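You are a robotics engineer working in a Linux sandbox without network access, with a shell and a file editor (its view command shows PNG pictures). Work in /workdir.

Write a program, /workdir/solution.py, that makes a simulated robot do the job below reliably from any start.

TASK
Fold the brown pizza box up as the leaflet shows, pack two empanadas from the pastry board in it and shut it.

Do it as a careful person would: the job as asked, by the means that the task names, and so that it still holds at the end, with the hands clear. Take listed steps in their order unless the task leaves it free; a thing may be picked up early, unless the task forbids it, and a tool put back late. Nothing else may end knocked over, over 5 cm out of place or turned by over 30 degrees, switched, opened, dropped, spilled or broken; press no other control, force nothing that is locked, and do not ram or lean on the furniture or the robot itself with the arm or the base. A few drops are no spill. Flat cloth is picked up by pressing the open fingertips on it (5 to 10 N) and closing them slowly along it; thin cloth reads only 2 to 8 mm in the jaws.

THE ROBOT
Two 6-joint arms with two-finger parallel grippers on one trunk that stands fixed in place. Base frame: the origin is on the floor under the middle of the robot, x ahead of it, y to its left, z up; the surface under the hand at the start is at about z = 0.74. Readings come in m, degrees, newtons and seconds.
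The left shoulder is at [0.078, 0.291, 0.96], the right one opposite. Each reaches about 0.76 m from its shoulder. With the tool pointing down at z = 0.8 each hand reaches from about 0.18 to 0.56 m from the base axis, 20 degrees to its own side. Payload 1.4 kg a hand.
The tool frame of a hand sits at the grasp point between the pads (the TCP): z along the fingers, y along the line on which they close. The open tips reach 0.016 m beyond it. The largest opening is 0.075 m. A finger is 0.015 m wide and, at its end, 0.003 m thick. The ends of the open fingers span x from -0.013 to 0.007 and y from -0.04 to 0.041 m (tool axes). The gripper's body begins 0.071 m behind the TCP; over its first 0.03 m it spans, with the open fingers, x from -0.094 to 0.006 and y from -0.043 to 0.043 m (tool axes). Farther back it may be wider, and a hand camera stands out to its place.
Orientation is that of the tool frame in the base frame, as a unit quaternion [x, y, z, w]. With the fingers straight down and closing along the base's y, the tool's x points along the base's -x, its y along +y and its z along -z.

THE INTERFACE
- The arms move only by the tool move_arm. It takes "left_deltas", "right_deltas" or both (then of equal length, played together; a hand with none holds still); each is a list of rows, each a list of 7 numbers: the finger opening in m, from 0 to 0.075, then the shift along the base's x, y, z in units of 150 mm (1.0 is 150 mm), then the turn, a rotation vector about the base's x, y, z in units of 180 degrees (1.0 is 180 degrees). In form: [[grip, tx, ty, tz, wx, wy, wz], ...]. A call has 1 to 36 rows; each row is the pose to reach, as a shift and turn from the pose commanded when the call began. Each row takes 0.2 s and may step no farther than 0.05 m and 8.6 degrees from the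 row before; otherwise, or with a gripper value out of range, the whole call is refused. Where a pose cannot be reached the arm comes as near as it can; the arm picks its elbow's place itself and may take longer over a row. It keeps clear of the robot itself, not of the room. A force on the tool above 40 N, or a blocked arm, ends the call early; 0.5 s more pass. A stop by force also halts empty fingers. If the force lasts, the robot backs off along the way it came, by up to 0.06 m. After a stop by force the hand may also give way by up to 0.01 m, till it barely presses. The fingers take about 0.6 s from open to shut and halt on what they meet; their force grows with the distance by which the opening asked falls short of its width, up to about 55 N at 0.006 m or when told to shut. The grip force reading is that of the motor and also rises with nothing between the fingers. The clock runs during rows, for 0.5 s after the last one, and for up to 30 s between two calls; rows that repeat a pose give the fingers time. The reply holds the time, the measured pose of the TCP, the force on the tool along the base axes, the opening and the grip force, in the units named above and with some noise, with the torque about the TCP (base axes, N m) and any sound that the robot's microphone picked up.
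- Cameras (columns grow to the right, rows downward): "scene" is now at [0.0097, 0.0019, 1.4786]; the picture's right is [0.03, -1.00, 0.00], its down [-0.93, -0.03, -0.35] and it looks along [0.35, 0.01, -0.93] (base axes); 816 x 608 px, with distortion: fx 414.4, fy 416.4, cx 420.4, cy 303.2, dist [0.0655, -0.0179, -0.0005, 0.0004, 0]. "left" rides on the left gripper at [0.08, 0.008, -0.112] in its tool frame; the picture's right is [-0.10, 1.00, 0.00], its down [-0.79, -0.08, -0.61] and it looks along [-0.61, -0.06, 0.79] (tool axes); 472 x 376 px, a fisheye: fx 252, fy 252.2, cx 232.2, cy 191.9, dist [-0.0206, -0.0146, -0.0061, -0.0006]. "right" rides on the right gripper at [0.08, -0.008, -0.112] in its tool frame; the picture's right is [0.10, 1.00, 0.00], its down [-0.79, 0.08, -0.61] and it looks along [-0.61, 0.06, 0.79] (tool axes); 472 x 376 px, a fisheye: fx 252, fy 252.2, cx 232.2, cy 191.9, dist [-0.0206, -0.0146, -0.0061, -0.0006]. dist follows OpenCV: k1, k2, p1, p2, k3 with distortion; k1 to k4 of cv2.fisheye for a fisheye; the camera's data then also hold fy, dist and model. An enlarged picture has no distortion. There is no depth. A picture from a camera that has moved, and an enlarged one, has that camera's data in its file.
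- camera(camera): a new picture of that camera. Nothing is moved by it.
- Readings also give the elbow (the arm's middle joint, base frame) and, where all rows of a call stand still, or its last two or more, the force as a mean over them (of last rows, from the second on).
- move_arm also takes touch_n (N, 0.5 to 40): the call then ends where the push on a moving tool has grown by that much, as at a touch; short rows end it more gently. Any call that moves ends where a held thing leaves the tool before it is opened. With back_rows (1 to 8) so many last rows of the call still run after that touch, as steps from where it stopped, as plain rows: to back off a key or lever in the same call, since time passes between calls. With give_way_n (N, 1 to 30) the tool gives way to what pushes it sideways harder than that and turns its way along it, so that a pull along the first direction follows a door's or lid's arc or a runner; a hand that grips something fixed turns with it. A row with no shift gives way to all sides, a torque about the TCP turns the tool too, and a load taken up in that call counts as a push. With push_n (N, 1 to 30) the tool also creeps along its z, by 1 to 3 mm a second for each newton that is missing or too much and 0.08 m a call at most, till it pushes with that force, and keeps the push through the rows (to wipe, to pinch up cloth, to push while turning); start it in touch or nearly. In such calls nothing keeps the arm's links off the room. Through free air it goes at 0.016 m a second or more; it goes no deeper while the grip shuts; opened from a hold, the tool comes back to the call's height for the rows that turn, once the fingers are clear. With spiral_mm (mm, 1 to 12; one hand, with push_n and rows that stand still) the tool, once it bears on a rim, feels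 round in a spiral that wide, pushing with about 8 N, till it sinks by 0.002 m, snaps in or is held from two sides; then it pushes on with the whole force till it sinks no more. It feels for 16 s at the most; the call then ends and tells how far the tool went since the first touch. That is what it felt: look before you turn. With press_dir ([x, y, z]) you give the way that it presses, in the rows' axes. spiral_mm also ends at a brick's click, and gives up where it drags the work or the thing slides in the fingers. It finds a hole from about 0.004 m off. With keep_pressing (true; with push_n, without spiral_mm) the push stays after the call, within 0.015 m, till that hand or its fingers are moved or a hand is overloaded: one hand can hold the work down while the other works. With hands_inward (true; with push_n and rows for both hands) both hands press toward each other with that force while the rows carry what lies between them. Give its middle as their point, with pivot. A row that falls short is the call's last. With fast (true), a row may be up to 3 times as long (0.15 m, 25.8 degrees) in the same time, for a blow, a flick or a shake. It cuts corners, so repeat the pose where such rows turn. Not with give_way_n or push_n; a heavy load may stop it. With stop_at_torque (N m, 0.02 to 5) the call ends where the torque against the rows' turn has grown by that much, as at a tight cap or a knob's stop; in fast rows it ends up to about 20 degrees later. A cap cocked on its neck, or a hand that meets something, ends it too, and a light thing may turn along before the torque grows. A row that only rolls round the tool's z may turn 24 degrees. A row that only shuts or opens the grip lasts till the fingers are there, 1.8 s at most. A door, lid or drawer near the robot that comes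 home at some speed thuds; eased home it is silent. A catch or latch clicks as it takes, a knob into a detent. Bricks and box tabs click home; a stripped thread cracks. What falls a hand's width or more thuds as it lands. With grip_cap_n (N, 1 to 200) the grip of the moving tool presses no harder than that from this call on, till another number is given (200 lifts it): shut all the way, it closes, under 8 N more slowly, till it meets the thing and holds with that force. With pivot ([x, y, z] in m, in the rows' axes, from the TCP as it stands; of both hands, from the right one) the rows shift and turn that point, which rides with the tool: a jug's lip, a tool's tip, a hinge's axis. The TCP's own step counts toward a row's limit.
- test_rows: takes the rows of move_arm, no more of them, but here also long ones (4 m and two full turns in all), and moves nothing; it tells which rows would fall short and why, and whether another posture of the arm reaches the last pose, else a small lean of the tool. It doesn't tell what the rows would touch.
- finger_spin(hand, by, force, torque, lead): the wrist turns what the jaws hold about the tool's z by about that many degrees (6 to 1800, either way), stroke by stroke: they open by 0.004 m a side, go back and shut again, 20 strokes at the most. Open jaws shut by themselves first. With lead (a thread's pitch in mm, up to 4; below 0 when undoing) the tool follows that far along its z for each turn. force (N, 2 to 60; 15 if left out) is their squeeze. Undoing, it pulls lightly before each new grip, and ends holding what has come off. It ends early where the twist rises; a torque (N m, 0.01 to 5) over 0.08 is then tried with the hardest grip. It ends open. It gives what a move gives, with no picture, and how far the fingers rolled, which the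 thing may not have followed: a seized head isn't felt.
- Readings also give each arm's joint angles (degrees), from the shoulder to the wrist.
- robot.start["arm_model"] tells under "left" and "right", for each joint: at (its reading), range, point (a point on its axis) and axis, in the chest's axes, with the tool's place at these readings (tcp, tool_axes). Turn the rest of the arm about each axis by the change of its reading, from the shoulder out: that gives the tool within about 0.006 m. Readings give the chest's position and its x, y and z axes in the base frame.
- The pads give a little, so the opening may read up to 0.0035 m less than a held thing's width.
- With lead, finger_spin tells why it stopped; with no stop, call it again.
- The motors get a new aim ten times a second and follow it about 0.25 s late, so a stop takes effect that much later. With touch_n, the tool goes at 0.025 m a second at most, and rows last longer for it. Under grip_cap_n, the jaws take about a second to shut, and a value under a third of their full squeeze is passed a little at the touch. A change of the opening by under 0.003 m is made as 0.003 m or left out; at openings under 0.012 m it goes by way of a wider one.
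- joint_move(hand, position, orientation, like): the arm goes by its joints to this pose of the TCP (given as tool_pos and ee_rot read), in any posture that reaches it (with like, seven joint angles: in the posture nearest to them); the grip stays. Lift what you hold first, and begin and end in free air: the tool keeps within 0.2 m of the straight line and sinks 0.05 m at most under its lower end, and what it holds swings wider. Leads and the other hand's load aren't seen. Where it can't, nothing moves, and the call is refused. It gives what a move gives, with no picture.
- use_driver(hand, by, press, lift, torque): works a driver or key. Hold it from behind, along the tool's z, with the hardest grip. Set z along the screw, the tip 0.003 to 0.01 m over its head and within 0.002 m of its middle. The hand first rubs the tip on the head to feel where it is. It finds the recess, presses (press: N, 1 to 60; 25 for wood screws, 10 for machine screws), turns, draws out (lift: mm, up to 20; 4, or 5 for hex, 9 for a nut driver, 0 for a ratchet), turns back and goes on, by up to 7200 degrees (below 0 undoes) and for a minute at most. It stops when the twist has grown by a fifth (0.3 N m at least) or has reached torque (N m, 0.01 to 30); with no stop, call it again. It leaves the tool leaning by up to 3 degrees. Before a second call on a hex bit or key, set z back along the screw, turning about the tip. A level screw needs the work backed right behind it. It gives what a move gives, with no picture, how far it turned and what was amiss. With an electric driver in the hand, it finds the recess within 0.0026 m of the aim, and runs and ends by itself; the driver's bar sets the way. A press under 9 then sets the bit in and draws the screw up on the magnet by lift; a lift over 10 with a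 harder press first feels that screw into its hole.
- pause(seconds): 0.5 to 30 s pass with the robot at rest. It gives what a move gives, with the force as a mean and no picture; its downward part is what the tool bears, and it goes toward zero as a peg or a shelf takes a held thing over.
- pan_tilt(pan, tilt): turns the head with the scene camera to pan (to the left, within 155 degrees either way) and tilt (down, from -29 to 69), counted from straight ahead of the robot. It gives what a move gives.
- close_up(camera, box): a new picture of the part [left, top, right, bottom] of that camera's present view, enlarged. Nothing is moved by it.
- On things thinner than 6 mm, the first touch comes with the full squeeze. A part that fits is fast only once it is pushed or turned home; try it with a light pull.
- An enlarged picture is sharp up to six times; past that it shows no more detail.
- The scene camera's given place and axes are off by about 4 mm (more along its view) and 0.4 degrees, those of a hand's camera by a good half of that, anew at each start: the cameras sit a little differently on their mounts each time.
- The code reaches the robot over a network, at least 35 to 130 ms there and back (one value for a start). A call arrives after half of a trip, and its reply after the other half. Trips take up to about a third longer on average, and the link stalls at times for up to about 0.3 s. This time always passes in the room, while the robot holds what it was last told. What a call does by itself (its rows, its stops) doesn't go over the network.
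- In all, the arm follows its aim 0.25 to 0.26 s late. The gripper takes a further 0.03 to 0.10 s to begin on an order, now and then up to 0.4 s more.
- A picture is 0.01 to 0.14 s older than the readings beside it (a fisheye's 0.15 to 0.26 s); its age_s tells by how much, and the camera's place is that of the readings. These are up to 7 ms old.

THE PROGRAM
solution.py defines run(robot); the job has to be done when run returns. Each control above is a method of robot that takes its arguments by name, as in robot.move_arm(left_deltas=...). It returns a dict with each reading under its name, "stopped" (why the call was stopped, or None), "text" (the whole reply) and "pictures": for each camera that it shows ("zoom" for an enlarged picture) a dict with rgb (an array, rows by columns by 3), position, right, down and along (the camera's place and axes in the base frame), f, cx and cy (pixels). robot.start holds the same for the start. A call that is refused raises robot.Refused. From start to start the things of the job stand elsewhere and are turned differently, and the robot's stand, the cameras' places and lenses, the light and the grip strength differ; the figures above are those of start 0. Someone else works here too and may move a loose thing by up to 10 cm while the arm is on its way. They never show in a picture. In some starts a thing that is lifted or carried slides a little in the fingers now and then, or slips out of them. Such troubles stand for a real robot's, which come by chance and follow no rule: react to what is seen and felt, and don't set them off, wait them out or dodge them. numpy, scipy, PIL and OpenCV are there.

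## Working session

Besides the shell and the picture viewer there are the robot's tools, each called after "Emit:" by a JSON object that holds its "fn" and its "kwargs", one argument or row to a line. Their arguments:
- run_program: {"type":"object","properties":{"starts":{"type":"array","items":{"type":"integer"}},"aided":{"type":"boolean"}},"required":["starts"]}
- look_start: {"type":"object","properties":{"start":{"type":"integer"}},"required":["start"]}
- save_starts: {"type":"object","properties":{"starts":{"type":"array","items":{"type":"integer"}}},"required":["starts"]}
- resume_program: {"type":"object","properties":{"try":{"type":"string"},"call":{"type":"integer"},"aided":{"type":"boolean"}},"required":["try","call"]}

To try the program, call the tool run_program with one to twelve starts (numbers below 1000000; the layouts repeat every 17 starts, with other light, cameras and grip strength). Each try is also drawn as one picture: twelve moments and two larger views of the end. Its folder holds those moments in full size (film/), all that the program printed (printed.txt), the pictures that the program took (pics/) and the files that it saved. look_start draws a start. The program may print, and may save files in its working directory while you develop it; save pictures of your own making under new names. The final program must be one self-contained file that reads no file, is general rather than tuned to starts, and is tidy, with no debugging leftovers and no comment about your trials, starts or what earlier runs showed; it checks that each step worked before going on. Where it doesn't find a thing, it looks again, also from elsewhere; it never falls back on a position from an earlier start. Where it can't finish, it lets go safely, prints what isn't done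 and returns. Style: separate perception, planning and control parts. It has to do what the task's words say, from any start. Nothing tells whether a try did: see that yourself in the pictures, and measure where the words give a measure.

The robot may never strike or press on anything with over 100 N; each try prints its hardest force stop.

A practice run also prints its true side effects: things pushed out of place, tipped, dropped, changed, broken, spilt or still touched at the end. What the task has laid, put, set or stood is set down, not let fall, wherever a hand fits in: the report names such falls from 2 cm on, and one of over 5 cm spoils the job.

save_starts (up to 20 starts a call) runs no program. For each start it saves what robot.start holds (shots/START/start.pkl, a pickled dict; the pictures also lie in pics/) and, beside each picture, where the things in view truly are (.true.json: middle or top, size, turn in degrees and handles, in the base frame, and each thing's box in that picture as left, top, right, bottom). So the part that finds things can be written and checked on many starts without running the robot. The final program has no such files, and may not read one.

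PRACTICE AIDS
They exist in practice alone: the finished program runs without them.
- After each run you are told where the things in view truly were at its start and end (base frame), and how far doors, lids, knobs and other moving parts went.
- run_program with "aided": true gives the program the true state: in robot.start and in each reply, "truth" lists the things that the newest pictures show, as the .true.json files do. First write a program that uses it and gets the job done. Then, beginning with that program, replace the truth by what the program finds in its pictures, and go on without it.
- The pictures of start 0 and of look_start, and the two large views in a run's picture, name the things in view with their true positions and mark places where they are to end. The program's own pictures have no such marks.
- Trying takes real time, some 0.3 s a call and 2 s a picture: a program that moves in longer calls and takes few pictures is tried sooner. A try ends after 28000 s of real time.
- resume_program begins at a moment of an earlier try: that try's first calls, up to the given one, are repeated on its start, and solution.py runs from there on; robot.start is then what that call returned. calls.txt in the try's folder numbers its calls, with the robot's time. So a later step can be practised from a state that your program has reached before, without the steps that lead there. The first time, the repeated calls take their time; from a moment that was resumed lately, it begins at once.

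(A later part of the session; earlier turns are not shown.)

```bash
cd /workdir; cat dev/clear.py dev/flat.py dev/cal1.py dev/prim.py
```

```text
from scipy.spatial import cKDTree
def _box(x,y,z,d=12):
    ax=[np.linspace(a,b,max(2,int(np.ceil((b-a)/d))+1)) for a,b in (x,y,z)]; G=np.stack(np.meshgrid(*ax,indexing='ij'),-1); m=np.ones(G.shape[:3],bool); m[1:-1,1:-1,1:-1]=False
    return G[m]
def _tube(x,r,z0,z1): return np.array([(x+r*np.cos(a),r*np.sin(a),z) for a in np.arange(0,6.28,0.35) for z in np.arange(z0,z1+1,12)])
BODY=np.vstack([_box((-94,6),(-43,43),(-101,-71)),_tube(-44,42,-190,-105),_box((55,103),(-28,28),(-140,-98)),_box((0,55),(-20,20),(-140,-115))])*MM
FINGER=np.array([(x,th,z) for z,x0,t in ((16,1,2),(4,-7,3.5),(-8,-16,5),(-20,-27,8),(-32,-40,13),(-44,-55,18),(-56,-72,22)) for x in np.linspace(x0,6,2+int((6-x0)/14)) for th in (0,t)])*MM
def hand_points(p,R,g):
    f=FINGER+[0,g/2,0]; return np.vstack([BODY,f,f*[1,-1,1]])@R.T+p
def arm_points(kin,q,g):
    p,R,_,P=kin.fk(q,True); w=p+R@[-0.044,0,-0.19]; t=np.linspace(0,1,9)[:,None]
    return hand_points(p,R,g),np.vstack([P[1]+(P[2]-P[1])*t,P[2]+(P[3]-P[2])*t,P[3]+(w-P[3])*t[::2]])
def clearance(a,b,r=0.04):
    ta,tb=cKDTree(a[0]),cKDTree(b[0])
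    return min(ta.query(b[0],distance_upper_bound=0.15)[0].min(),ta.query(b[1])[0].min()-r,tb.query(a[1])[0].min()-r,cKDTree(a[1]).query(b[1])[0].min()-2*r)
HALF = [(0,-167.6),(27.1,-167.6),(29.2,-170.6),(60.4,-170.6),(62.3,-167.6),(75.9,-167.6),(79,-119.7),(83,-119.7),None,(84.3,-120),(84.3,-129.2),(112.6,-129.2),(122.4,-109.5),(122.4,-73.6),(124.7,-73.6),(124.7,73.6),(122.4,73.6),(122.4,103.4),(112.6,123.2),(84.3,123.2),None,(84.5,127.3),(91.3,131.3),(98.5,139.3),(105.5,149.8),(112,164.2),(112,241.5),(77.3,254.8),(77.3,262.5),(72.3,262.5),(60.4,296.3),(0,296.3)]
def outline_samples(step=4.):
    P,N,E=[],[],[]
    for i,(a,b) in enumerate(zip(HALF[:-1],HALF[1:])):
        if a is None or b is None: continue
        a,b=np.array(a,float),np.array(b,float); L=np.linalg.norm(b-a)
        if L<7: continue
        t=(b-a)/L; n=np.array([t[1],-t[0]]); k=max(1,int((L-4)/step))
        for d in 2+(L-4)*(np.arange(k)+.5)/k:
            for s in (1,-1):
                p=a+t*d; P.append([s*p[0]/1000,p[1]/1000,0.0]); N.append([s*n[0],n[1],0]); E.append(i)
    return np.array(P),np.array(N),np.array(E)
def card_image(rgb):
    f=rgb.astype(np.float32)
    return np.sqrt(f[...,1]+4)
def sample(img,x,y): return cv2.remap(img,x.astype(np.float32),y.astype(np.float32),cv2.INTER_LINEAR,borderMode=cv2.BORDER_REPLICATE)
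def find_edges(img,cam,P,N,reach):
    uv=np.stack(project(cam,P),1); e=1e-3
    t=np.stack(project(cam,P+e*np.cross([0,0,1.],N)),1)-uv; t/=np.linalg.norm(t,axis=1)[:,None]
    n=np.stack([t[:,1],-t[:,0]],1); n*=np.sign(((np.stack(project(cam,P+e*N),1)-uv)*n).sum(1))[:,None]
    s=np.arange(-reach-1,reach+1.01,.5)
    prof=sum(sample(img,uv[:,:1]+n[:,:1]*s+k*t[:,:1],uv[:,1:]+n[:,1:]*s+k*t[:,1:]) for k in (-1,0,1))/3
    g=prof[:,:-4]-prof[:,4:]; s=s[2:-2]
    j=np.clip(np.argmax(g*(1-0.3*np.abs(s)/reach),1),1,len(s)-2); i=np.arange(len(j))
    a,b,c=g[i,j-1],g[i,j],g[i,j+1]; off=np.clip(0.5*(a-c)/np.minimum(a-2*b+c,-1e-6),-1,1)
    d=s[j]+0.5*off; H,W=img.shape
    ok=(b>0.8)&(uv[:,0]>4)&(uv[:,1]>4)&(uv[:,0]<W-5)&(uv[:,1]<H-5)&((P-cam['position'])@np.asarray(cam['along'])>0.02)
    return uv+n*d[:,None],n,ok,b
def fit_pose(rgb,cam,R,c,dof=6,reaches=(20,12,8,4,3,2),mask=None):
    """Pose (R,c) of the blank's top face in the frame of cam's given data."""
    img=cv2.GaussianBlur(card_image(rgb),(0,0),0.7); P0,N0,E=outline_samples()
    idx=[0,1,5] if dof==3 else list(range(6))
    for reach in reaches:
        q,n,ok,b=find_edges(img,cam,P0@R.T+c,N0@R.T,reach)
        if mask is not None: ok&=sample(mask.astype(np.float32),q[:,:1],q[:,1:])[:,0]<0.01
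        for it in range(4):
            P=P0@R.T+c; res=((q-np.stack(project(cam,P),1))*n).sum(1); J=[]
            for k in idx:
                d=np.eye(3)[k] if k<3 else np.cross(np.eye(3)[k-3],P-c)
                J.append(((np.stack(project(cam,P+1e-5*d),1)-np.stack(project(cam,P),1))*n).sum(1)/1e-5)
            J=np.array(J).T; w=ok/(1+(res/max(0.4,reach/(3+2*it)))**2)**2
            x=np.zeros(6); x[idx]=np.linalg.solve((J.T*w)@J+np.eye(len(idx))*10,(J.T*w)@res)
            c=c+x[:3]; R=Rot.from_rotvec(x[3:]).as_matrix()@R
    inl=ok&(np.abs(res)<1)
    return R,c,dict(n=int(inl.sum()),rms=float(np.sqrt(np.mean(res[inl]**2))),res=res,inl=inl,E=E,P=P,J=J)
def coarse(rgb,cam,R,c):
    img=cv2.GaussianBlur(card_image(rgb),(0,0),1.5); P0,N0,E=outline_samples(8); best=(-1e9,)
    o=np.asarray(cam['position']); P=P0@R.T+c; N=N0@R.T
    ui=np.stack(project(cam,P-0.004*N),1); uo=np.stack(project(cam,P+0.004*N),1); m=np.array([cam['cx'],cam['cy']])
    for a in np.arange(-8,8.1,2):
        M=rot('z',a)[:2,:2]
        for dx in range(-32,33,3):
            dy=np.arange(-32,33,3)[:,None]; A=(ui-m)@M.T+m; B=(uo-m)@M.T+m
            s=np.clip(sample(img,A[:,0]+dx+0*dy,A[:,1]+dy)-sample(img,B[:,0]+dx+0*dy,B[:,1]+dy),-1,2).sum(1)
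            if s.max()>best[0]: best=(s.max(),a,dx,dy[s.argmax(),0])
    _,a,dx,dy=best
    Q=rexp(np.array(cam['along'])*np.radians(a)+np.array(cam['down'])*dx/cam['f']-np.array(cam['right'])*dy/cam['f'])
    return Q@R,o+Q@(c-o)
def observe(b,name):
    h=b.h[name]; cam=b.look(name); c0=b.W(0,0,3); R0=b.B
    R,c=coarse(cam['rgb'],cam,R0,c0); R,c,i=fit_pose(cam['rgb'],cam,R,c,6,(8,6,4,3,2))
    Q=R0@R.T; h.obs.append(dict(q=h.q.copy(),side=h.side.copy(),p=c0+Q@(h.p-c),R=Q@h.R,n=i['n']))
def calibrate(h):
    pri=np.r_[[0.04]*6,[0.002]*3,[0.004]*3]
    def res(x):
        out=[]
        for o in h.obs:
            p,R=h.kin.fk(o['q']+x[:6]-PLAY*o['side']); p=p+R@x[6:9]; R=R@rexp(x[9:12])
            out.append(np.r_[(o['p']-p)*1000,np.degrees(rvec(o['R']@R.T))*3])
        return np.array(out)
    x=least_squares(lambda x:np.r_[res(x).ravel(),0.7*x/pri],np.zeros(12),x_scale=pri).x
    h.qd=h.qd+x[:6]-h.off; h.off=x[:6]; h.mount=x[6:9]
    log(h.name,'off',np.degrees(h.off),'mount',h.mount*1000,'rms',res(x).std(0),[o['n'] for o in h.obs])
PARK={'left':[0.3,0.45,0.95],'right':[0.3,-0.3,0.95]}
def begin(robot):
    b=Bot(robot); T={t['name']:t for t in robot.start['truth']}; t=T['brown pizza box']
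    b.c=np.r_[t['centre'][:2],TABLE]; b.B=rot('z',t['yaw'])
    b.move(left=[(PARK['left'],DOWN)],right=[(PARK['right'],DOWN)])
    for name,poses in (('left',[((-20,40,90),90,0,20),((20,20,70),170,-10,0),((-40,0,70),240,0,0),((0,60,80),130,-20,10)]),('right',[((-20,-50,90),140,0,-25),((-10,-30,70),200,-15,-25),((-40,-60,70),290,-10,-20),((-20,-80,80),230,-20,-20)])):
        for uvz,cam,lu,lv in poses:
            b.move(**{name:[b.at(uvz,b.aim(cam,lu,lv),0.075)]}); b.settle(name,n=1); observe(b,name)
        calibrate(b.h[name]); b.move(**{name:[(b.h[name].goal()[0]+[0,0,0.04],),(PARK[name],DOWN)]})
    return b
def sync(b,cam='scene',P=(0,40,20)):
    if cam=='scene': pic=b.zoom(b.W(*P),95)
    else: pic=b.look(cam)
    T={t['name']:t for t in b.last['truth']}; t=b.tbox
    ax=[np.array(T[k]['pivot']) for k in ('brown pizza box front wall','brown pizza box back wall') if k in T]
    if 'DRY' in globals(): return pic
    b.c=np.r_[t['centre'][:2],TABLE]; b.B=rot('z',t['yaw'])
    if len(ax)==2: d=ax[1]-ax[0]; b.B=rot('z',(t['yaw']+np.degrees(np.arctan2(-d[0],d[1])))/2)
    log(b.n,'sync',b.c*1000,t['yaw'],b.angles()); return pic
def side_of(b,R,n): return 1 if R[:,1]@(b.B@np.r_[n[0],n[1],0])>0 else -1
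def press(b,uv,R,N,z=3,top=70):
    return [b.at((*uv,top),R),b.at((*uv,z+8),R),b.at((*uv,z),R,n=2),b.at((*uv,z),R,n=3,F=(0,0,-N))]
def rise(b,name,dz=70):
    p,R=b.h[name].goal(); return [(p,R,None,2),(p+[0,0,dz*MM],R)]
def cs(d): return np.cos(np.radians(d)),np.sin(np.radians(d))
class Flap:
    def __init__(s,b,name,c,n,L,R): s.b,s.name,s.c,s.n,s.L,s.R=b,name,np.array(c,float),np.array(n,float),L,R; s.f=side_of(b,R,n)
    def tilt(s,t): return rot(s.b.B@np.cross(np.r_[s.n,0],[0,0,1]),t)@s.R
    def inner(s,a,z,t,g,n=None,N=0,cmd=None): return s.b.at((*(s.c-s.n*a),z),s.tilt(t),g*MM,-s.f,n,(0,0,-N),None if cmd is None else cmd*MM)
    def go(s,tag,wps,**k): s.b.move(**{s.name:wps},**k); s.b.rep(tag,s.name,-s.f)
    def face(s,a,ph,r):
        c,k=cs(ph); return np.array([a+r*c+1.5*k,r*k-1.5*c-1.5])
    def span(s,a,ph,t):
        c,k=cs(t); P=s.face(a,ph,np.linspace(0,s.L,90)); ok=P[1]*c-P[0]*k>0; ok[-1]=True
        return (P[0]*c+P[1]*k)[ok].max()
    def roll(s,a,ph,d):
        E=s.face(a,ph,s.L); return np.degrees(np.arctan2(E[1],E[0])-np.arcsin(min(1,d/np.hypot(*E))))
    def angle(s,a,t,g):
        ph=np.arange(0,181.); return float(ph[np.argmin(np.abs(np.array([s.span(a,p,t) for p in ph])-g))])
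    def opening(s): return s.b.h[s.name].open*1000+0.7
    def step(s,tag,wps,**k):
        b=s.b; b.move(**{s.name:wps},**k); h=b.h[s.name]; p,R=h.pose(); A,B=[b.loc(p+R@tip(h.open,f)) for f in (-s.f,s.f)]
        t=[x['now'] for x in b.last['truth'] if x['name']=='brown pizza box '+s.part and 'now' in x]; bx=b.loc(np.array(b.tbox['centre']))[:2]@s.n if hasattr(b,'tbox') else 0
        log(f"{b.n} {tag} A{(A[:2]-s.c)@s.n:.0f},{A[2]:.1f} B{(B[:2]-s.c)@s.n:.0f},{B[2]:.1f} o{h.open*1000:.0f}/{h.gf:.0f} ={t[0] if t else -1:.0f} bx{bx:.0f}")
        s.true=t[0] if t else -1; return (s.c-A[:2])@s.n
    def release(s,a,t,g,N=25):
        s.a=a; s.step('rel',[s.inner(a,3,t,min(75,g+25),3,N),s.inner(a,3,t*.6,75,2,N*.6),s.inner(a,9,t*.3,75,2)])
    def first(s,N=29,tmax=30,top=50):
        b,L=s.b,s.L; a=68-L; t0=-3
        transit(b,s.name,s.inner(a,70,0,75)); sync(b,s.name); b.move(**{s.name:[s.inner(a,10,t0,75)]}); b.settle(s.name)
        s.step('down',[s.inner(a,3,t0,75,2),s.inner(a,3,t0,75,3,N)])
        ar=s.step('shut',[s.inner(a,3,t0,75,1,N,-1000),s.inner(a,3,-1.8,68,7,N,-1000)],grip_cap_n=7)
        a=s.opening()-L; s.c=s.c+s.n*(a-ar)
        while s.roll(a,top,0)>tmax: top-=1
        w=[s.inner(a,3,-1.8,a+L,2,N,-1000)]
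        for ph in np.linspace(0,top,6)[1:]: t=s.roll(a,ph,0); g=s.span(a,ph,t); w.append(s.inner(a,3,t,g,1,N,-1000))
        s.step(f' {ph:.0f} t{t:.0f} g{g:.0f}',w,grip_cap_n=24)
        s.release(a,t,g,16); b.move(**{s.name:[s.inner(a,80,0,75)]},grip_cap_n=200)
```

```bash
cd /workdir; cat dev/plan.py dev/p2.py dev/p3.py
```

```text
def reach(b,name,wps,margin=5):
    h=b.h[name]; out=[]; p,R=wps[0][:2]; d=p-h.kin.pt[0]; az=np.arctan2(d[1],d[0])
    q=h.kin.at.copy(); lim=h.kin.lim+h.off[:,None]+np.radians([margin,-margin])
    for w in wps:
        q,ok=h.kin.ik(w[0],w[1],q,lim)
        if not ok: return None
        qc=q+h.kin.fk(q,True)[2].T@w[4]/STIFF
        if np.any(qc<lim[:,0]-0.03) or np.any(qc>lim[:,1]+0.03): return None
        out.append((arm_points(h.kin,q,max(0,w[2])),arm_points(h.kin,qc,max(0,w[2]))))
        if any(np.any((a[0][:,2]>0.88)&(a[0][:,0]<0.195)) for a in out[-1]): return None
    return out
def leans(cams,us,vs,cam0,u0=0,v0=0): return [(abs(c-cam0)/60+np.hypot(u-u0,v-v0)/20,c,u,v) for c in cams for u in us for v in vs if np.hypot(u,v)<=42]
def choose(b,work,hold,need=0.018):
    """work, hold: (hand, [(cost, key, waypoints)]); the cheapest pair whose arms keep clear of each other."""
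    cache={}
    def shapes(name,c):
        if id(c) not in cache: cache[id(c)]=reach(b,name,c[2])
        return cache[id(c)]
    best=(-1,None,None)
    for cost,w,k in sorted(((w[0]+k[0],w,k) for w in work[1] for k in hold[1]),key=lambda x:x[0]):
        A=shapes(work[0],w); B=A and shapes(hold[0],k)
        if not B: continue
        cl=1
        for a in A[::-1]:
            cl=min(cl,clearance(a[0],B[-1][0]),clearance(a[1],B[-1][1]))
            if cl<=best[0]: break
        if cl>best[0]: best=(cl,w[1],k[1])
        if cl>=need: break
    log('choose',f'{best[0]*1000:.0f}',best[1:],len(cache)); return best[1:]
def now(b,part):
    t=[x['now'] for x in b.last.get('truth',[]) if x['name']=='brown pizza box '+part and 'now' in x]; return t[0] if t else -1
class Sweep:
    def __init__(s,b,name,c,n,L,R,part): s.b,s.name,s.c,s.n,s.L,s.R,s.part=b,name,np.array(c,float),np.array(n,float),L,R,part
    def at(s,x,z,n=None,F=(0,0)): return s.b.at((*(s.c+s.n*x),z),s.R,0.,0,n,(*(s.n*F[0]),F[1]))
    def push(s,ph,radial,tang): c,k=cs(ph); return -radial*c-tang*k,-radial*k+tang*c
    def arc(s,ph,r,T,n=None): c,k=cs(ph); return s.at(r*c+3*k,2+r*k-2*c,n,s.push(ph-8,0,T))
    def keys(s): return [s.at(s.L+14,2),s.at(s.L,10,F=(-5,2)),s.arc(100,s.L*.72,4),s.arc(150,s.L*.72,5)]
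    def where(s):
        p,R=s.b.h[s.name].pose(); P=s.b.loc(p+R@tip()); return (P[:2]-s.c)@s.n,P[2]
    def go(s,tag,wps,**k):
        b=s.b; b.move(**{s.name:wps},**k); h=b.h[s.name]; x,z=s.where(); F=b.B.T@h.force(tip()); bx=b.loc(np.array(b.tbox['centre']))
        log(f"{b.n} {tag} {x:.0f},{z:.0f} F{F[:2]@s.n:.1f},{F[2]:.1f} ={now(b,s.part):.0f} bx{bx[0]:.0f},{bx[1]:.0f},{b.tbox['yaw']:.0f}"); return x,z
    def near(s): return [s.at(s.L+14,75),s.at(s.L+14,9)]
    def run(s,res=11,N=6,T=2.8,last=172,hold=5):
        L=s.L; r=0.72*L; d=L*cs(res)[1]
        s.go('down',[s.at(L+14,0,3,(0,-1)),s.at(L+3,0,3,(-2,-1)),s.at(L+3,0,3,(-N,0))])
        for phs in ((22,34),(46,58),(70,)):
            x,z=s.go(f'up{phs[-1]}',[s.at(L*cs(p)[0]+4,L*cs(p)[1]-d,2,s.push(p,N*min(1,(85-p)/45),T)) for p in phs])
        T=T/0.72; goal=75
        for i in range(10):
            ph=np.degrees(np.arccos(min(1,(x-4)/L)) if x>4 else np.arctan2(z-3,x-3))
            if i: T=np.clip(T+0.6*np.radians(goal-ph)*r*(0.17+0.33*cs(ph)[0]**2),1,8)
            if ph>last-18: break
            goal=min(ph+26,last-8); x,z=s.go(f' {ph:.0f}>{goal:.0f} T{T:.1f}',[s.arc(goal,r,T,3)])
        s.go('flat',[s.arc(last,r,T+1,3),(None,None,None,1)]); s.b.call('pause',seconds=hold)
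    def leave(s):
        L=s.L; r=.72*L; s.go('leave',[s.at(-r*.7,r*.8,2,(0,-1)),s.at(-r*.3,r,3),s.at(14,r,3),s.at(16,L+35)])
def joint_path(h,qs,g):
    out=[]; q0=h.qd
    for q in qs:
        (p0,R0),(p1,R1)=h.kin.fk(q0),h.kin.fk(q); n=int(max(np.linalg.norm(p1-p0)/0.036,np.abs(q-q0).max()/0.11))+1
        ts=np.arange(1,n+1)/n
        if q is qs[-1]: ts=np.r_[ts[:-1],1-np.array([.45,.12,0])/n]
        out+=[(q0+(q-q0)*t,g,np.zeros(6)) for t in ts]; q0=q
    return out
def lift(b,name,z=95):
    h=b.h[name]; p,R=h.goal(); dz=z*MM+TABLE-(p+R@tip())[2]
    if dz>0.004: b.move(**{name:[(p,R,None,2 if np.any(h.W) else 1),(p+[0,0,dz],R)]})
def transit(b,name,wp):
    h=b.h[name]; o=b.h['right' if name=='left' else 'left']; other=arm_points(o.kin,o.qd,max(0,o.g)); lift(b,name)
    q1=h.solve(wp[0],wp[1],h.kin.at); out=np.array([1 if name=='left' else -1,0,0,0,0,0])*0.45
    def up(q,dz): p,R=h.kin.fk(q); return h.kin.ik(p+[0,0,dz],R,q)[0]
    best=(-1,None)
    for via in ([],[up((h.qd+q1)/2,0.07)],[q1+out],[h.qd+out,q1+out],[up(h.qd+out,0.08),up(q1+out,0.08)]):
        path=joint_path(h,via+[q1],wp[2]); pts=[arm_points(h.kin,x[0],wp[2]) for x in path]
        cl=min(min(clearance(a,other),a[0][:,2].min()-TABLE-0.055) for a in pts)
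        if cl>best[0]: best=(cl,path)
        if cl>=min(0.02,clearance(pts[-1],other)-0.003,pts[-1][0][:,2].min()-TABLE-0.058): break
    b.play({name:best[1]})
def park(b,name): transit(b,name,(np.array([0.3,0.36 if name=='left' else -0.25,0.93]),DOWN,0.))
def station(b,work,hold,N,first):
    """Choose the two poses, put the holding hand down and bring the working hand over its start."""
    w,k=choose(b,work,hold); h=b.h[hold[0]]; P=press(b,k[:2],b.aim(*k[2:]),N,top=80)
    if np.linalg.norm(h.goal()[0]-P[-1][0])>0.002 or not np.any(h.W):
        lift(b,work[0]); park(b,work[0]); transit(b,hold[0],P[0]); b.move(**{hold[0]:P[1:]})
    transit(b,work[0],first(w)); return w
def holds(b,name,spots,N,cams=None):
    sg=1 if name=='left' else -1; cams=cams or ((90,135,180,240) if sg>0 else (120,180,230,270,320))
    return name,[(c0+i*0.3,(u,v,c,lu,lv),[b.at((u,v,3),b.aim(c,lu,lv),F=(0,0,-N))]) for i,(u,v) in enumerate(spots) for c0,c,lu,lv in leans(cams,(-20,0,15),(10*sg,25*sg),180-45*sg,-10,15*sg)]
def ear_path(b,su,sv,R,angles,r=38,z=24):
    out=[]
    for e in angles:
        c,k=cs(e); d=np.array([-su*k,sv*c]); t=np.array([-su*c,-sv*k]); P=np.array([81.5*su,73.5*sv])+r*d-5*t
        out.append(b.at((*P,z),R,0.,0,2,(*(t*(1.0 if e>0 else 0)),0)))
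    return out
def ear(b,su,sv,start=-22,last=168):
    name,other=('right','left') if sv<0 else ('left','right'); part=('right' if su>0 else 'left')+(' front ear' if sv<0 else ' back ear')
    W=[(c0,(c,lu,lv),ear_path(b,su,sv,b.aim(c,lu,lv),(start,90,last))) for c0,c,lu,lv in leans((90,115,135) if sv<0 else (230,250,270),(-15,0,10),(0,15*sv,28*sv),180+90*sv)]
    top=lambda w:ear_path(b,su,sv,b.aim(*w),(start,),z=85)[0]
    R=b.aim(*station(b,(name,W),holds(b,other,[(0,-sv*95)],20),20,top))
    b.move(**{name:[ear_path(b,su,sv,R,(start,))[0][:3]]}); b.settle(name,n=1)
    for A in (np.linspace(start,90,6)[1:],np.linspace(90,last,5)[1:]):
        b.move(**{name:ear_path(b,su,sv,R,A)}); log(b.n,part,A[-1],now(b,part),b.loc(b.h[name].pose()[0]+R@tip()))
    b.move(**{name:ear_path(b,su,sv,R,(140,110,80,60))+[ear_path(b,su,sv,R,(60,),z=85)[0][:3]]})
class Front:
    def __init__(s,b,R,name='right'): s.b,s.R,s.name=b,R,name; s.f=side_of(b,R,(0,1))
    def at(s,v,z,g,f,n=None,F=(0,0),t=0,cmd=None): return s.b.at((0,v,z),rot(s.b.B[:,0],t)@s.R,g*MM,f*s.f,n,(0,*F),cmd)
    def go(s,tag,wps,f=1,**k):
        b=s.b; b.move(**{s.name:wps},**k); h=b.h[s.name]; p,R=h.pose(); r=tip(h.open,f*s.f); P=b.loc(p+R@r); F=b.B.T@h.force(r)
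        log(f"{b.n} {tag} {P[1]:.0f},{P[2]:.0f} F{F[1]:.1f},{F[2]:.1f} o{h.open*1000:.0f}/{h.gf:.0f} ="+' '.join(f'{now(b,k):.1f}' for k in ('front wall','wall top','inner wall'))+' '+' '.join(f'{now(b,k):.0f}' for k in ('left side','right side','left front ear','right front ear'))+(' '+b.last['text'].split('sound')[1][:40] if 'sound' in b.last['text'] else '')); return P[1:]
    def edge(s,ph,N,T,n=2,g=45,f=-1,t=7,d=0): c,k=cs(ph); return s.at(-76.5-91*c,91*k-d,g,f,n,(N*c+T*k,-N*k+T*c),t)
    def over(s,ps,g,T,n=2,r=31):
        c,k=cs(ps); c2,k2=cs(ps/2); return s.at(-76.5+6.6*k2+r*k-3*c,44.7+6.6*c2+r*c+2*k,g,1,n,(T*c,-T*k))
    def keys(s): return [s.at(-182,0,0,0),s.over(0,0,4),s.over(90,50,5),s.over(175,10,0)]
    def roll(s):
        s.b.move(**{s.name:[s.at(-182,9,0,0)]}); s.b.settle(s.name,n=1)
        s.go('down',[s.at(-182,0,0,0,3,(0,-1)),s.at(-171,0,0,0,3,(2,-1)),s.at(-171,0,0,0,3,(5,0))],0)
        s.go('in',[s.edge(p,N,1.2,2,0,0,0,6) for p,N in ((10,5),(18,5),(27,4))],0)
        s.go('up',[s.edge(p,N,1.6,2,0,0,0,d) for p,N,d in ((38,3,7),(50,2,9))],0)
        s.go('up',[s.edge(p,1,2,2,0,0,0,12) for p in (62,74,86)],0)
        for ps,g,T in ((20,0,3.5),(45,25,4),(70,50,4.5),(95,50,5),(120,46,5),(140,36,4),(160,24,2),(175,13,0)): s.go(f'ps{ps}',[s.over(ps,g,T,3)])
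def ear_path(b,su,sv,key,angles,r=45,z=11,scoop=14):
    out=[]
    for e in angles:
        c,k=cs(e); d=np.array([-su*k,sv*c]); t=np.array([-su*c,-sv*k]); P=np.array([81.5*su,73.5*sv])+r*d-4*t
        R=b.aim(key[0],*(np.array(key[1:])-scoop*t))
        out.append(b.at((*P,z),R,0.,0,2,(*(t*(1.0 if e>0 else 0)),0)))
    return out
def ear(b,su,sv,start=-20,last=168):
    name,other=('right','left') if sv<0 else ('left','right'); part=('right' if su>0 else 'left')+(' front ear' if sv<0 else ' back ear')
    W=[(c0,(c,lu,lv),ear_path(b,su,sv,(c,lu,lv),(start,65),z=85,scoop=0)+ear_path(b,su,sv,(c,lu,lv),(start,90,last))) for c0,c,lu,lv in leans((90,115,125,135,150) if sv<0 else (230,250,270),(-10,0,6,14,22),(0,12*sv,-8*sv),180+90*sv)]
    top=lambda w:ear_path(b,su,sv,w,(start,),z=85,scoop=0)[0]
    w=station(b,(name,W),holds(b,other,[(0,-sv*95)],20),20,top)
    b.move(**{name:[ear_path(b,su,sv,w,(start,))[0][:3]]}); b.settle(name,n=1)
    for A in (np.linspace(start,90,6)[1:],np.linspace(90,last,5)[1:]):
        b.move(**{name:ear_path(b,su,sv,w,A)}); b.rep(part,name)
    b.move(**{name:ear_path(b,su,sv,w,(145,120,95,75))+[ear_path(b,su,sv,w,(65,),z=85,scoop=0)[0][:3]]}); log(b.angles())
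    return w
def side(b,sg,res,peak=152):
    part='right side' if sg>0 else 'left side'
    mk=lambda v,c,lu,lv: Sweep(b,'left',(81.5*sg,v),(sg,0),43.2,b.aim(c,lu,lv),part)
    W=[(c0+abs(v-10)/50,(v,c,lu,lv),mk(v,c,lu,lv).keys()) for v in (10,40) for c0,c,lu,lv in leans((90,135,180,225,270) if sg>0 else (70,90,270),(0,12*sg),(0,15,30),90,8*sg)]
    f=mk(*station(b,('left',W),holds(b,'right',[(0,-15),(-20*sg,-15),(0,-40),(-20*sg,-40)],24),24,lambda w:mk(*w).near()[0]))
    b.move(left=f.near()[1:]); b.settle('left',n=1); f.run(res=res,last=142,hold=0.5)
    for N in (8,11,14,17,20):
        c,k=cs(peak); x,z=f.go(f'N{N}',[f.at(33*c+1.5*k,1.5+33*k-1.5*c,3,(-N*.25,-N))])
        if now(b,part)>peak-2: break
    f.leave()
def repush(b,su,w,v=-35):
    R=b.aim(*w); name='right'
    b.move(right=[b.at((116*su,v,80),R),b.at((112*su,v,32),R),b.at((86*su,v,32),R,n=3),b.at((83*su,v,32),R,n=3,F=(-3*su,0,0))]); b.rep('push',name)
    b.move(right=[b.at((87*su,v,32),R,n=3),b.at((100*su,v,34),R,n=3),b.at((100*su,v,85),R)]); log(b.angles())
def front(b):
    W=[(c0,(c,lu,lv),Front(b,b.aim(c,lu,lv)).keys()) for c0,c,lu,lv in leans((180,),(-25,-12,0),(0,),180)]
    f=Front(b,b.aim(*station(b,('right',W),holds(b,'left',[(0,35),(0,50)],24),24,lambda w:Front(b,b.aim(*w)).at(-182,85,0,0))))
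    sync(b,'right'); b.save('prefront'); f.roll(); b.zoom(b.W(0,-60,20),50)
    f.go('shut',[f.over(180,9,0,4)[:2]+(-1,4)],grip_cap_n=20); b.zoom(b.W(0,-60,20),50)
    f.go('open',[f.at(-73,20,40,0,3),f.at(-73,90,40,0)],grip_cap_n=200); b.look('right'); log(b.angles()); b.save('front')
def curl(s,res=12,last=175,N=28,r=21):
    b,L=s.b,s.L; E=s.face(0,res,L); a=min(42,70-E[0]); t0=-2
    transit(b,s.name,s.inner(a,70,0,75)); b.move(**{s.name:[s.inner(a,10,t0,75)]}); b.settle(s.name)
    s.step('down',[s.inner(a,1,t0,75,2),s.inner(a,1,t0,75,2,2),s.inner(a,3,t0,75,3,N)])
    if res<60:
        ar=s.step('shut',[s.inner(a,3,t0,75,1,N,50),s.inner(a,3,0,69,7,N,50)],grip_cap_n=5)
        a=s.opening()-s.face(0,res+6,L)[0]; s.c=s.c+s.n*(a-ar); d=E[1]+1
        top=max(p for p in range(30,97) if s.roll(a,p,d)<25); w=[]
        for ph in np.linspace(res+6,top,7)[1:]: t=s.roll(a,ph,d); g=s.span(a,ph,t); w.append(s.inner(a,3,t,g,2,N,g-4))
        s.step(f' {ph:.0f} t{t:.0f} g{g:.0f}',w,grip_cap_n=7)
        if top<82: s.step('off',[s.inner(a,3,t,72,3,N),s.inner(a,3,10,75,2,N*.5),s.inner(a,12,0,75,2),s.inner(a,75,0,75)],grip_cap_n=200); return
    else: s.step('roll',[s.inner(a,3,22,62,5,N)])
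    w=[]
    for ph in (110,125,140,155,last):
        P=s.face(a,ph,r); t=min(22,np.degrees(np.arctan2(P[1],P[0]))); g=s.span(a,ph,t); w.append(s.inner(a,3,t,g,3,N))
    s.step(f' {ph:.0f} t{t:.0f} g{g:.0f}',w,grip_cap_n=10)
    def outer(ph,r,g,n): P=s.face(0,ph,r); return b.at((*(s.c+s.n*P[0]),P[1]+3),s.tilt(5),g*MM,s.f,n)
    s.step('ease',[outer(160,r,g,3),outer(135,r+4,34,3)]+[outer(p,r+4,34,3) for p in (120,105,90,72)]); p,R=b.h[s.name].goal()
    s.step('off',[(p+[0,0,0.055],R)],grip_cap_n=200)
Flap.curl=curl
def pick(b,e,name,R,cap=3):
    h=b.h[name]; c=np.array(e['centre']); c[2]=0.7585; at=lambda dz,g,n=None:(c+[0,0,dz*MM]-R@tip(),R,g,n)
    transit(b,name,at(70,0.075)[:3]+(None,np.zeros(6))); b.look(name); b.move(**{name:[at(0,0.075)]},v=0.08); b.settle(name)
    b.move(**{name:[at(0,-1,12)]},grip_cap_n=cap); log(b.n,'grip',h.open,h.gf)
    b.move(**{name:[at(65,-1)]},v=0.08); log(b.n,'lifted',h.open,h.gf); b.look(name)
    log([(t['centre'],t['yaw'],t['tilt']) for t in b.last['truth'] if t['name']=='empanada'])
def place(b,name,uv,R):
    h=b.h[name]; at=lambda z,g,n=None:b.at((*uv,z),R,0.,0,n,cmd=g)
    b.move(**{name:[at(80,-1)]},v=0.12,w=25); b.move(**{name:[at(9,-1)]},v=0.08); b.settle(name); g=h.open+0.009
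    b.move(**{name:[at(6,-1,2),at(6,g,4)]}); log(b.n,'set',h.open,h.gf); b.move(**{name:[at(70,g)]},v=0.08); b.look(name)
    log([(b.loc(np.array(t['centre'])),t['yaw'],t['tilt']) for t in b.last['truth'] if t['name']=='empanada'])
def tow(b,dv):
    s=Front(b,b.aim(180,-10,0)); transit(b,'right',s.at(-73,80,34,0))
    s.go('down',[s.at(-73,20,34,0)],0); s.go('shut',[s.at(-73,20,10,0,8,cmd=-1)],0,grip_cap_n=12)
    s.go('tow',[s.at(-73+dv,20,10,0,cmd=-1)],0,v=0.08); s.go('open',[s.at(-73+dv,20,34,0,4),s.at(-73+dv,80,34,0)],0,grip_cap_n=200); b.c=b.W(0,dv,0); sync(b,'right')
class Lid:
    def __init__(s,b,R): s.b,s.R=b,R
    def go(s,tag,wps,**k):
        b=s.b; b.move(left=wps,**k); h=b.h['left']; p,R=h.pose(); P=b.loc(p+R@tip()); F=b.B.T@h.force(tip()); bx=b.loc(np.array(b.tbox['centre']))
        log(f"{b.n} {tag} {P[1]:.0f},{P[2]:.0f} F{F[1]:.1f},{F[2]:.1f} o{h.open*1000:.0f}/{h.gf:.0f} ="+' '.join(f'{now(b,k):.1f}' for k in ('back wall','lid','lid flap','left lid wing','right lid wing'))+f" bx{bx[0]:.0f},{bx[1]:.0f},{b.tbox['tilt']}")
    def flap(s,ph,g,n=None,cmd=None,up=14,t=None):
        c,k=cs(ph); return s.b.at((0,76.5+185*c-up*k,1.5+185*k+up*c),rot(s.b.B[:,0],ph if t is None else t)@s.R,g*MM,0,n,cmd=cmd)
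    def at(s,v,z,n=None,F=(0,0),t=0): return s.b.at((0,v,z),rot(s.b.B[:,0],t)@s.R,0.,0,n,(0,*F))
    def rim(s,ph,d=25,N=0,n=2,t=0): c,k=cs(ph); return s.at(76.5+187.5*c+1.5*k+3,1.5+187.5*k-d,n,(-1.*k-N*c,1.*c-N*k*.3),t)
    def over(s,al,T=1.,pull=0,n=2,r=117): c,k=cs(al); return s.at(75-r*c+3*k,44.6+r*k+2*c,n,(-T*k+pull,-T*c-.4*k))
def lid(b):
    s=Lid(b,b.aim(180)); f=Front(b,b.aim(180,-10,0)); transit(b,'right',f.at(-73,80,24,0))
    f.go('down',[f.at(-73,33,24,0)],0); f.go('shut',[f.at(-73,33,10,0,8,cmd=-1)],0,grip_cap_n=14)
    transit(b,'left',s.flap(0,40,up=80)); s.go('down',[s.flap(0,40)]); s.go('shut',[s.flap(0,6,8,-1)],grip_cap_n=10)
    s.go('lift',[s.flap(p,6,2,-1) for p in (8,16,24,32,38)]); s.go('back',[s.flap(p,6,2,-1) for p in (30,23,17)])
    s.go('open',[s.flap(17,30,3),s.flap(17,30,3,up=50),s.at(278,112,4),s.at(276,28)],grip_cap_n=200); b.save('ajar')
    for A in ((17,24,32),(42,52,62),(72,82,90)): s.go(f'rim{A[-1]}',[s.rim(p) for p in A])
    s.go('al72',[s.over(a) for a in (82,72)]); b.save('over')
    f.go('open',[f.at(-73,33,24,0,3),f.at(-73,62,24,0),f.at(-190,80,24,0)],0,grip_cap_n=200); b.look('right')
    for A,pull in (((62,52,42),0),((34,26),.5),((20,15),1.5),((11,),1.5),((7,),1),((2,),0)): s.go(f'al{A[-1]}',[s.over(a,pull=pull,n=3) for a in A])
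    b.look('right'); b.save('down')
    for N in (4,8,14): s.go(f'press{N}',[s.over(0,N,n=4)])
    b.look('right'); s.go('off',[s.over(0,0,n=2),s.over(6,0,n=3),s.over(14,0,n=3),s.over(30,0,n=3)]); b.look('right'); b.save('shut')
```

```bash
cd /workdir; for f in e30 e32 e44 e45 e43 e42 e41; do echo "#### $f"; cat dev/$f.py; done; cat dev/dry.py dev/sheet.py; ls runs | tail -20; cat runs/061*/log.txt; cat runs/060*/log.txt
```

```text
#### e30
def front(b):
    W=[(c0,(c,lu,lv),Front(b,b.aim(c,lu,lv)).keys()) for c0,c,lu,lv in leans((180,),(-25,-12,0),(0,),180)]
    f=Front(b,b.aim(*station(b,('right',W),holds(b,'left',[(0,35),(0,50)],24),24,lambda w:Front(b,b.aim(*w)).at(-182,85,0,0))))
    sync(b,'right'); f.roll(); b.zoom(b.W(0,-60,20),50)
    f.go('shut',[f.over(180,9,0,4)[:2]+(-1,4)],grip_cap_n=20); b.zoom(b.W(0,-60,20),50)
    f.go('open',[f.at(-73,20,40,0,3),f.at(-73,90,40,0)],grip_cap_n=200); b.look('right'); log(b.angles()); b.save('front')
def run(robot):
    b=Bot.load(robot,'/workdir/runs/009_start16/ck_cal.pkl')
    for c,n,L,cam,nm in (((0,-123),(0,-1),44.6,180,'inner wall'),((81.5,0),(1,0),43.2,90,'right side'),((77.3,200),(1,0),34.7,90,'right lid wing'),((0,262.5),(0,1),33.8,180,'lid flap'),((-77.3,200),(-1,0),34.7,90,'left lid wing'),((-81.5,20),(-1,0),43.2,90,'left side')):
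        f=Flap(b,'left',c,n,L,b.aim(cam,0,0)); f.part=nm; f.first(tmax=30 if nm=='inner wall' else 26)
    transit(b,'left',b.at((0,330,150),b.aim(130))); sync(b,P=(0,100,20)); b.save('six')
#### e32
def run(robot):
    b=Bot.load(robot,'/workdir/runs/037_start16/ck_six.pkl')
    side(b,1,9); side(b,-1,14); lift(b,'left'); sync(b,'left'); b.save('sides')
    for su in (1,-1): ear(b,su,1)
    for su in (1,-1): w=ear(b,su,-1); repush(b,su,w)
    b.save('ears'); front(b)
#### e44
def run(robot):
    b=Bot.load(robot,'/workdir/runs/054_start16/ck_open.pkl'); s=Front(b,b.aim(180,-12,0))
    s.go('up',[s.at(-73,27,24,0,4)])
    s.go('shut',[s.at(-73,27,10,0,8,cmd=-1)],grip_cap_n=12)
    for N in (12,20,26,32): s.go(f'drag{N}',[s.at(-73,14,10,0,4,(0,-N),cmd=-1)])
    s.go('open',[s.at(-73,10,30,0,5)],grip_cap_n=200); b.save('open')
    s.go('up',[s.at(-73,62,30,0,5),s.at(-71,60,0,0,5)]); b.settle('right',n=1)
    for N in (4,10,16,22): s.go(f'top{N}',[s.at(-71,47,0,0,4,(0,-N))],0)
    s.go('off',[s.at(-71,70,0,0,5)],0); b.hzoom('right',b.W(0,-70,10),110)
#### e45
def run(robot):
    b=Bot.load(robot,'/workdir/runs/059_start16/ck_ajar.pkl'); s=Lid(b,b.aim(180)); f=Front(b,b.aim(180,-10,0))
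    s.go('low',[s.at(280,8,t=-8),s.at(278,0,3,(0,-1),-8),s.at(268,0,3,(-1,-1),-8),s.at(268,0,3,(-3.5,0),-8)])
    for A in ((7,12),(18,25,32),(42,52,62),(72,80)): s.go(f'rim{A[-1]}',[s.rim(p,min(25,11+p*.2),3.5*max(0,min(1,(80-p)/40)),2,min(0,p/8-8)) for p in A]); b.zoom(b.W(0,150,50),70)
    b.save('up'); f.go('open',[f.at(-73,33,24,0,3),f.at(-73,62,24,0),f.at(-120,62,0,0,t=25),f.at(-100,36,0,0,t=45),f.at(-81,36,0,0,t=45)],0,grip_cap_n=200); sync(b,P=(0,60,60))
    s.go('rim90',[s.rim(90)]); s.go('al72',[s.over(a) for a in (82,72)]); b.save('over')
    for A,pull in (((62,52),0),((42,34,26),.5),((20,15),1.5),((11,),1.5),((7,),1),((2,),0)):
        s.go(f'al{A[-1]}',[s.over(a,pull=pull,n=3) for a in A])
        if A[-1]==52: b.move(right=[f.at(-110,50,0,0,t=45),f.at(-190,70,0,0,t=35)]); b.look('right')
    b.look('right'); b.save('down')
    for N in (4,8,14): s.go(f'press{N}',[s.over(0,N,n=4)])
    b.look('right'); s.go('off',[s.over(0,0,n=2),s.over(6,0,n=3),s.over(14,0,n=3),s.over(30,0,n=3)]); b.look('right'); b.save('shut')
#### e43
def tipat(f,H,ph,r,N,T,n=2,t=0,d=0,g=0):
    c,k=cs(ph); return f.at(H[0]-r*c-2*k,H[1]+r*k-1.5*c-d,g,1,n,(N*c+T*k,-N*k+T*c),t)
def run(robot):
    b=Bot.load(robot,'/workdir/runs/040_start16/ck_prefront.pkl'); f=Front(b,b.aim(180,-12,0)); H=(-121,3); G=(-76.5,1.5)
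    b.move(right=[f.at(-182,9,0,0)]); b.settle('right',n=1)
    f.go('down',[f.at(-182,0,0,0,3,(0,-1)),f.at(-171,0,0,0,3,(2,-1)),f.at(-171,0,0,0,3,(6,0))],0)
    f.go('in',[tipat(f,H,p,48,6,2.4,d=5) for p in (17,27,37)],0)
    f.go('in',[f.at(-150,24,0,0,2,(5,-1)),f.at(-138,22,0,0,2,(4,-1)),f.at(-124,20,0,0,2,(3.5,-1))],0)
    for p,T in ((110,5),(130,6),(150,7),(165,8),(175,10)): f.go(f'a{p}',[tipat(f,H,p,18,0,T,3)],0)
    b.hzoom('right',b.W(0,-110,10),70)
    f.go('off',[tipat(f,H,p,19,0,T,2) for p,T in ((150,3),(120,1),(90,0))]+[f.at(-145,18,0,0,3)],0); b.hzoom('right',b.W(0,-110,10),70); b.save('creased')
    f.go('down',[f.at(-140,8,0,0,4,t=16),f.at(-134,0,0,0,3,(0,-1),16),f.at(-123,0,0,0,3,(2,-1),16),f.at(-123,0,0,0,3,(6,0),16)],0)
    for ps in ((8,16),(26,38),(52,68),(84,)): f.go(f'b{ps[-1]}',[tipat(f,G,p,45,6*max(0,1-p/60),3.2,2,16,2) for p in ps],0)
    f.go('off',[tipat(f,G,60,43,0,0,3,12),f.at(-118,34,0,0,2,t=8),f.at(-112,62,0,0,3)],0); b.save('raised')
    f.go('over',[f.at(-80,62,50,1,4)]+[tipat(f,G,p,60,0,2.5,g=50) for p in (100,114,126)])
    for ps,g,T in ((100,50,4),(120,46,5),(140,36,4),(160,26,3)): f.go(f'ps{ps}',[f.over(ps,g,T,3)])
    b.save('rolled'); f.go('shut',[f.at(-73,14,10,0,8,(0,-4),cmd=-1)],grip_cap_n=35); b.hzoom('right',b.W(0,-70,10),110)
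    f.go('open',[f.at(-73,14,20,0,4)]); f.go('open',[f.at(-73,14,34,0,4)]);  b.hzoom('right',b.W(0,-70,10),110); b.save('open')
#### e42
def run(robot):
    b=Bot.load(robot,'/workdir/runs/044_start16/ck_above.pkl')
    f=Front(b,b.aim(180,-12,0)); R=b.h['left'].goal()[1]
    f.go('ease',[f.at(-73,15,10,0,5,(0,-6),cmd=-1)],grip_cap_n=8)
    b.move(left=[b.at((-68,-77,58),R,n=3)]); b.rep('above','left'); b.hzoom('left',b.W(-66,-73,46),40)
    for N in (2,6,10,14,18,22,26):
        b.move(left=[b.at((-68,-77,47),R,n=3,F=(0,0,-N))]); b.rep(f'top{N}','left')
        if N==6: b.hzoom('left',b.W(-66,-73,46),40)
        if 'click' in b.last['text']: break
    b.move(left=[b.at((-68,-77,48),R,n=3),b.at((-68,-65,68),R),b.at((-68,-30,80),R)]); b.rep('off','left')
    f.go('open',[f.at(-73,15,10,0,2,cmd=-1),f.at(-73,15,16,0,4)]); f.go('open',[f.at(-73,15,30,0,4)]); b.hzoom('right',b.W(0,-70,10),110); b.save('open')
#### e41
def run(robot):
    b=Bot.load(robot,'/workdir/runs/047_start16/ck_215.pkl')
    f=Front(b,b.aim(180,-12,0)); vw=-80.7; R=b.h['left'].goal()[1]
    for F in (3,6):
        b.move(left=[b.at((-52,-72,6),R,n=4,F=(0,-F,0))]); b.rep('push','left')
    for N in (10,12,14,17,20,24,28):
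        f.go(f'press{N}',[f.at(vw+2,46,0,0,3,(2,-N))]); log(b.angles()[-22:])
        if 'click' in b.last['text']: break
    b.hzoom('right',b.W(0,-76,46),40)
    b.move(left=[b.at((-52,-68,6),R,n=3),b.at((-52,-60,26),R),b.at((-52,-50,120),R)]); log(b.angles())
    f.go('up',[f.at(vw+2,47,0,0,3),f.at(vw,100,0,0)]); b.look('right'); log(b.angles()); b.save('front')
import sys,pickle,json,os,numpy as np
st=int(sys.argv[1]); os.makedirs('/tmp/dry',exist_ok=True); src=open('/workdir/solution.py').read(); os.chdir('/tmp/dry'); open('log.txt','w')
G={}; exec(compile(src,'solution.py','exec'),G); Rot=G['Rot']
start=pickle.load(open(f'/workdir/shots/{st}/start.pkl','rb')); start['truth']=json.load(open(f'/workdir/shots/{st}/pics/000_scene.true.json'))['things']
class Fake:
    Refused=Exception
    def __init__(s): s.start=start; s.t=0; s.n=0
    def reply(s,b):
        r=dict(start); r['text']=''; r['truth']=start['truth']
        for n,h in b.h.items():
            q=h.qd-h.off+G['PLAY']*h.side; p,R=h.kin.fk(q); r[n+'_tool_pos']=p; r[n+'_ee_rot']=Rot.from_matrix(R).as_quat(); r[n+'_joint angles']=np.insert(np.degrees(q),2,0); r[n+'_opening']=h.g if h.g>=0 else 0.066
        r['pictures']=dict(start['pictures'],zoom=start['pictures']['scene']); return r
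    def __getattr__(s,name):
        def f(**k):
            b=sys._getframe(1).f_locals['s']; s.n+=1
            if name=='move_arm': s.t+=0.6+0.2*len(k.get('left_deltas') or k['right_deltas'])
            return s.reply(b)
        return f
G['DRY']=True; G['truth']=lambda b,k:(_ for _ in ()).throw(IndexError()); G['observe']=lambda *a,**k:None; G['calibrate']=lambda *a,**k:None; G['DRY']=True
f=Fake(); G['run'](f); print('dry ok',f.n,'calls',round(f.t),'s')
import sys,glob,numpy as np
from PIL import Image,ImageDraw
# sheet.py run cols width [patterns...]
run=sorted(glob.glob(f'/workdir/runs/{sys.argv[1]}*'))[-1]; cols=int(sys.argv[2]); W=int(sys.argv[3])
fs=sorted(glob.glob(run+'/pics/*.png'))
fs=[f for f in fs if not f.split('/')[-1].startswith('000_')]
if len(sys.argv)>4:
    a=sys.argv[4:]
    if ':' in a[0]:
        lo,hi=a[0].split(':'); fs=[f for f in fs if int(lo or 0)<=int(f.split('/')[-1].split('_')[0])<=int(hi or 9999)]
        if len(a)>1: fs=[f for f in fs if any(x in f.split('/')[-1] for x in a[1:])]
    else: fs=[f for f in fs if any(x in f.split('/')[-1] for x in a)]
H=int(W*0.75); rows=(len(fs)+cols-1)//cols
S=Image.new('RGB',(W*cols,H*rows))
for i,f in enumerate(fs):
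    im=Image.open(f).convert('RGB')
    a=np.array(im).astype(float); g=min(2.0,235/np.percentile(a,99)); im=Image.fromarray((255*np.clip(a*max(g,1)/255,0,1)**0.85).astype('u1'))
    k=min(W/im.width,H/im.height); im=im.resize((int(im.width*k),int(im.height*k)),Image.LANCZOS)
    ImageDraw.Draw(im).text((3,3),f.split('/')[-1][:-4],fill='yellow'); S.paste(im,(i%cols*W,i//cols*H))
S.save('/workdir/pics/s.png'); print(len(fs),S.size)
042_start16
043_start16
044_start16
045_start16
046_start16
047_start16
048_start16
049_start16
050_start16
051_start16
052_start16
053_start16
054_start16
055_start16
056_start16
057_start16
058_start16
059_start16
060_start16
061_start16
430 low 270,2 F-3.9,-1.1 o0/40 =-1.0 -1.5 96.5 92.4 90.6 bx1,3,0
431 rim12 264,31 F-3.7,-1.6 o0/39 =-1.0 2.3 96.5 92.4 90.6 bx1,3,0
433 rim32 239,89 F-3.4,-2.5 o0/39 =-1.0 12.0 96.5 92.4 90.6 bx1,3,0
435 rim62 167,147 F-1.3,-1.5 o0/39 =-1.0 45.9 94.5 92.4 90.6 bx1,3,0
437 rim80 114,161 F-0.9,0.2 o0/39 =-1.0 56.5 94.5 92.4 90.6 bx1,3,0
CHECKPOINT up call 438
439 open -85,34 F1.9,-0.8 o0/40 =89.3 86.9 92.1 90 89 90 90
440 sync [365.  49. 740.] -3.0 FW=89.3 IW=92.1 LFE=89.5 LLW=92.4 LS=89.5 lid=55.7 LF=94.5 RFE=89.5 RLW=90.6 RS=88.9 WT=86.9 |[0 0 1]-3,0
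441 rim90 82,164 F-1.0,0.1 o0/39 =-1.0 63.3 94.5 92.4 90.6 bx-0,1,0
442 al72 47,156 F-1.7,-0.6 o0/39 =-1.0 76.0 94.5 92.3 90.6 bx-0,1,0
CHECKPOINT over call 442
443 al52 41,151 F-6.2,-6.9 o0/40 =-1.0 75.3 94.5 92.2 90.3 bx2,0,0
446 al26 -13,105 F-2.4,-4.3 o0/40 =42.2 76.1 94.4 91.5 89.5 bx14,-84,0
447 al15 -20,95 F-2.0,-8.6 o0/39 =42.9 76.1 94.4 91.4 89.4 bx18,-95,0
448 al11 -21,80 F-1.8,-5.5 o0/39 =42.5 76.3 94.3 91.4 89.2 bx18,-105,0
449 al7 -22,79 F-2.5,-8.4 o0/39 =42.8 76.2 94.3 91.4 89.2 bx18,-105,0
450 al2 -23,78 F-3.9,-12.2 o0/40 =42.8 76.3 94.3 91.4 89.2 bx18,-105,0
CHECKPOINT down call 451
452 press4 -23,78 F-3.9,-16.5 o0/39 =42.6 76.5 94.3 91.5 89.3 bx18,-105,0
453 press8 -23,77 F-3.7,-20.3 o0/39 =42.4 76.7 94.3 91.8 89.6 bx18,-105,0
454 press14 -21,75 F-3.3,-25.5 o0/39 =42.1 77.0 94.3 92.2 90.2 bx18,-106,0
456 off -18,105 F-1.7,-0.5 o0/39 =38.1 73.9 94.3 92.7 90.7 bx18,-106,0
CHECKPOINT shut call 457
430 low 276,5 F0.0,-1.4 o0/40 =-1.0 -2.9 94.6 92.4 90.6 bx1,4,0
431 rim30 254,75 F-2.7,-2.1 o0/39 =-1.0 7.3 101.0 92.4 90.6 bx1,3,0
432 rim62 164,143 F-0.3,-0.1 o0/40 =-1.0 -1.9 94.1 92.4 90.6 bx1,3,0
433 rim80 109,163 F-0.2,-0.2 o0/39 =4.6 -1.9 -1.0 92.4 90.6 bx1,3,0
CHECKPOINT up call 433
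434 open -81,36 F0.1,-0.0 o0/41 =89.3 87.0 92.1 90 89 -1 -1
435 sync [367.  55. 740.] -4.0 BW=4.6 FW=89.3 IW=92.1 LBE=86.8 LFE=89.5 LLW=92.4 LS=89.5 lid=-1.9 RBE=86.7 RS=88.9 WT=87.0 |[0 0 1]-4,0
436 rim90 76,165 F-0.1,0.1 o0/39 =4.6 -1.9 -1.0 -1.0 90.6 bx0,0,0
437 al72 37,156 F0.1,-0.1 o0/40 =4.6 -1.9 -1.0 -1.0 90.6 bx0,0,0
CHECKPOINT over call 437
438 al52 -0,135 F0.7,0.5 o0/39 =4.6 -1.9 -1.0 -1.0 90.6 bx0,0,0
441 al26 -32,97 F1.0,-0.5 o0/39 =4.6 -1.9 -1.0 -1.0 90.6 bx0,0,0
442 al15 -30,72 F0.9,0.7 o0/39 =4.6 -1.9 -1.0 -1.0 90.6 bx0,0,0
443 al11 -33,66 F1.0,-0.3 o0/39 =4.6 -1.9 -1.0 -1.0 90.6 bx0,0,0
444 al7 -36,57 F0.8,0.4 o0/40 =4.6 -1.9 -1.0 -1.0 90.6 bx0,0,0
445 al2 -42,49 F0.3,-0.2 o0/40 =4.6 -1.9 -1.0 -1.0 90.6 bx0,0,0
CHECKPOINT down call 446
447 press4 -41,36 F0.8,0.3 o0/39 =4.6 -1.9 -1.0 -1.0 90.6 bx0,0,0
448 press8 -38,23 F0.9,1.0 o0/39 =4.6 -1.9 -1.0 92.4 -1.0 bx0,0,0
449 press14 -33,10 F1.0,0.2 o0/39 =4.6 -1.9 -1.0 92.4 -1.0 bx0,0,0
451 off -23,105 F-0.3,-0.4 o0/40 =4.6 -1.9 -1.0 -1.0 90.6 bx0,0,0
CHECKPOINT shut call 452
```

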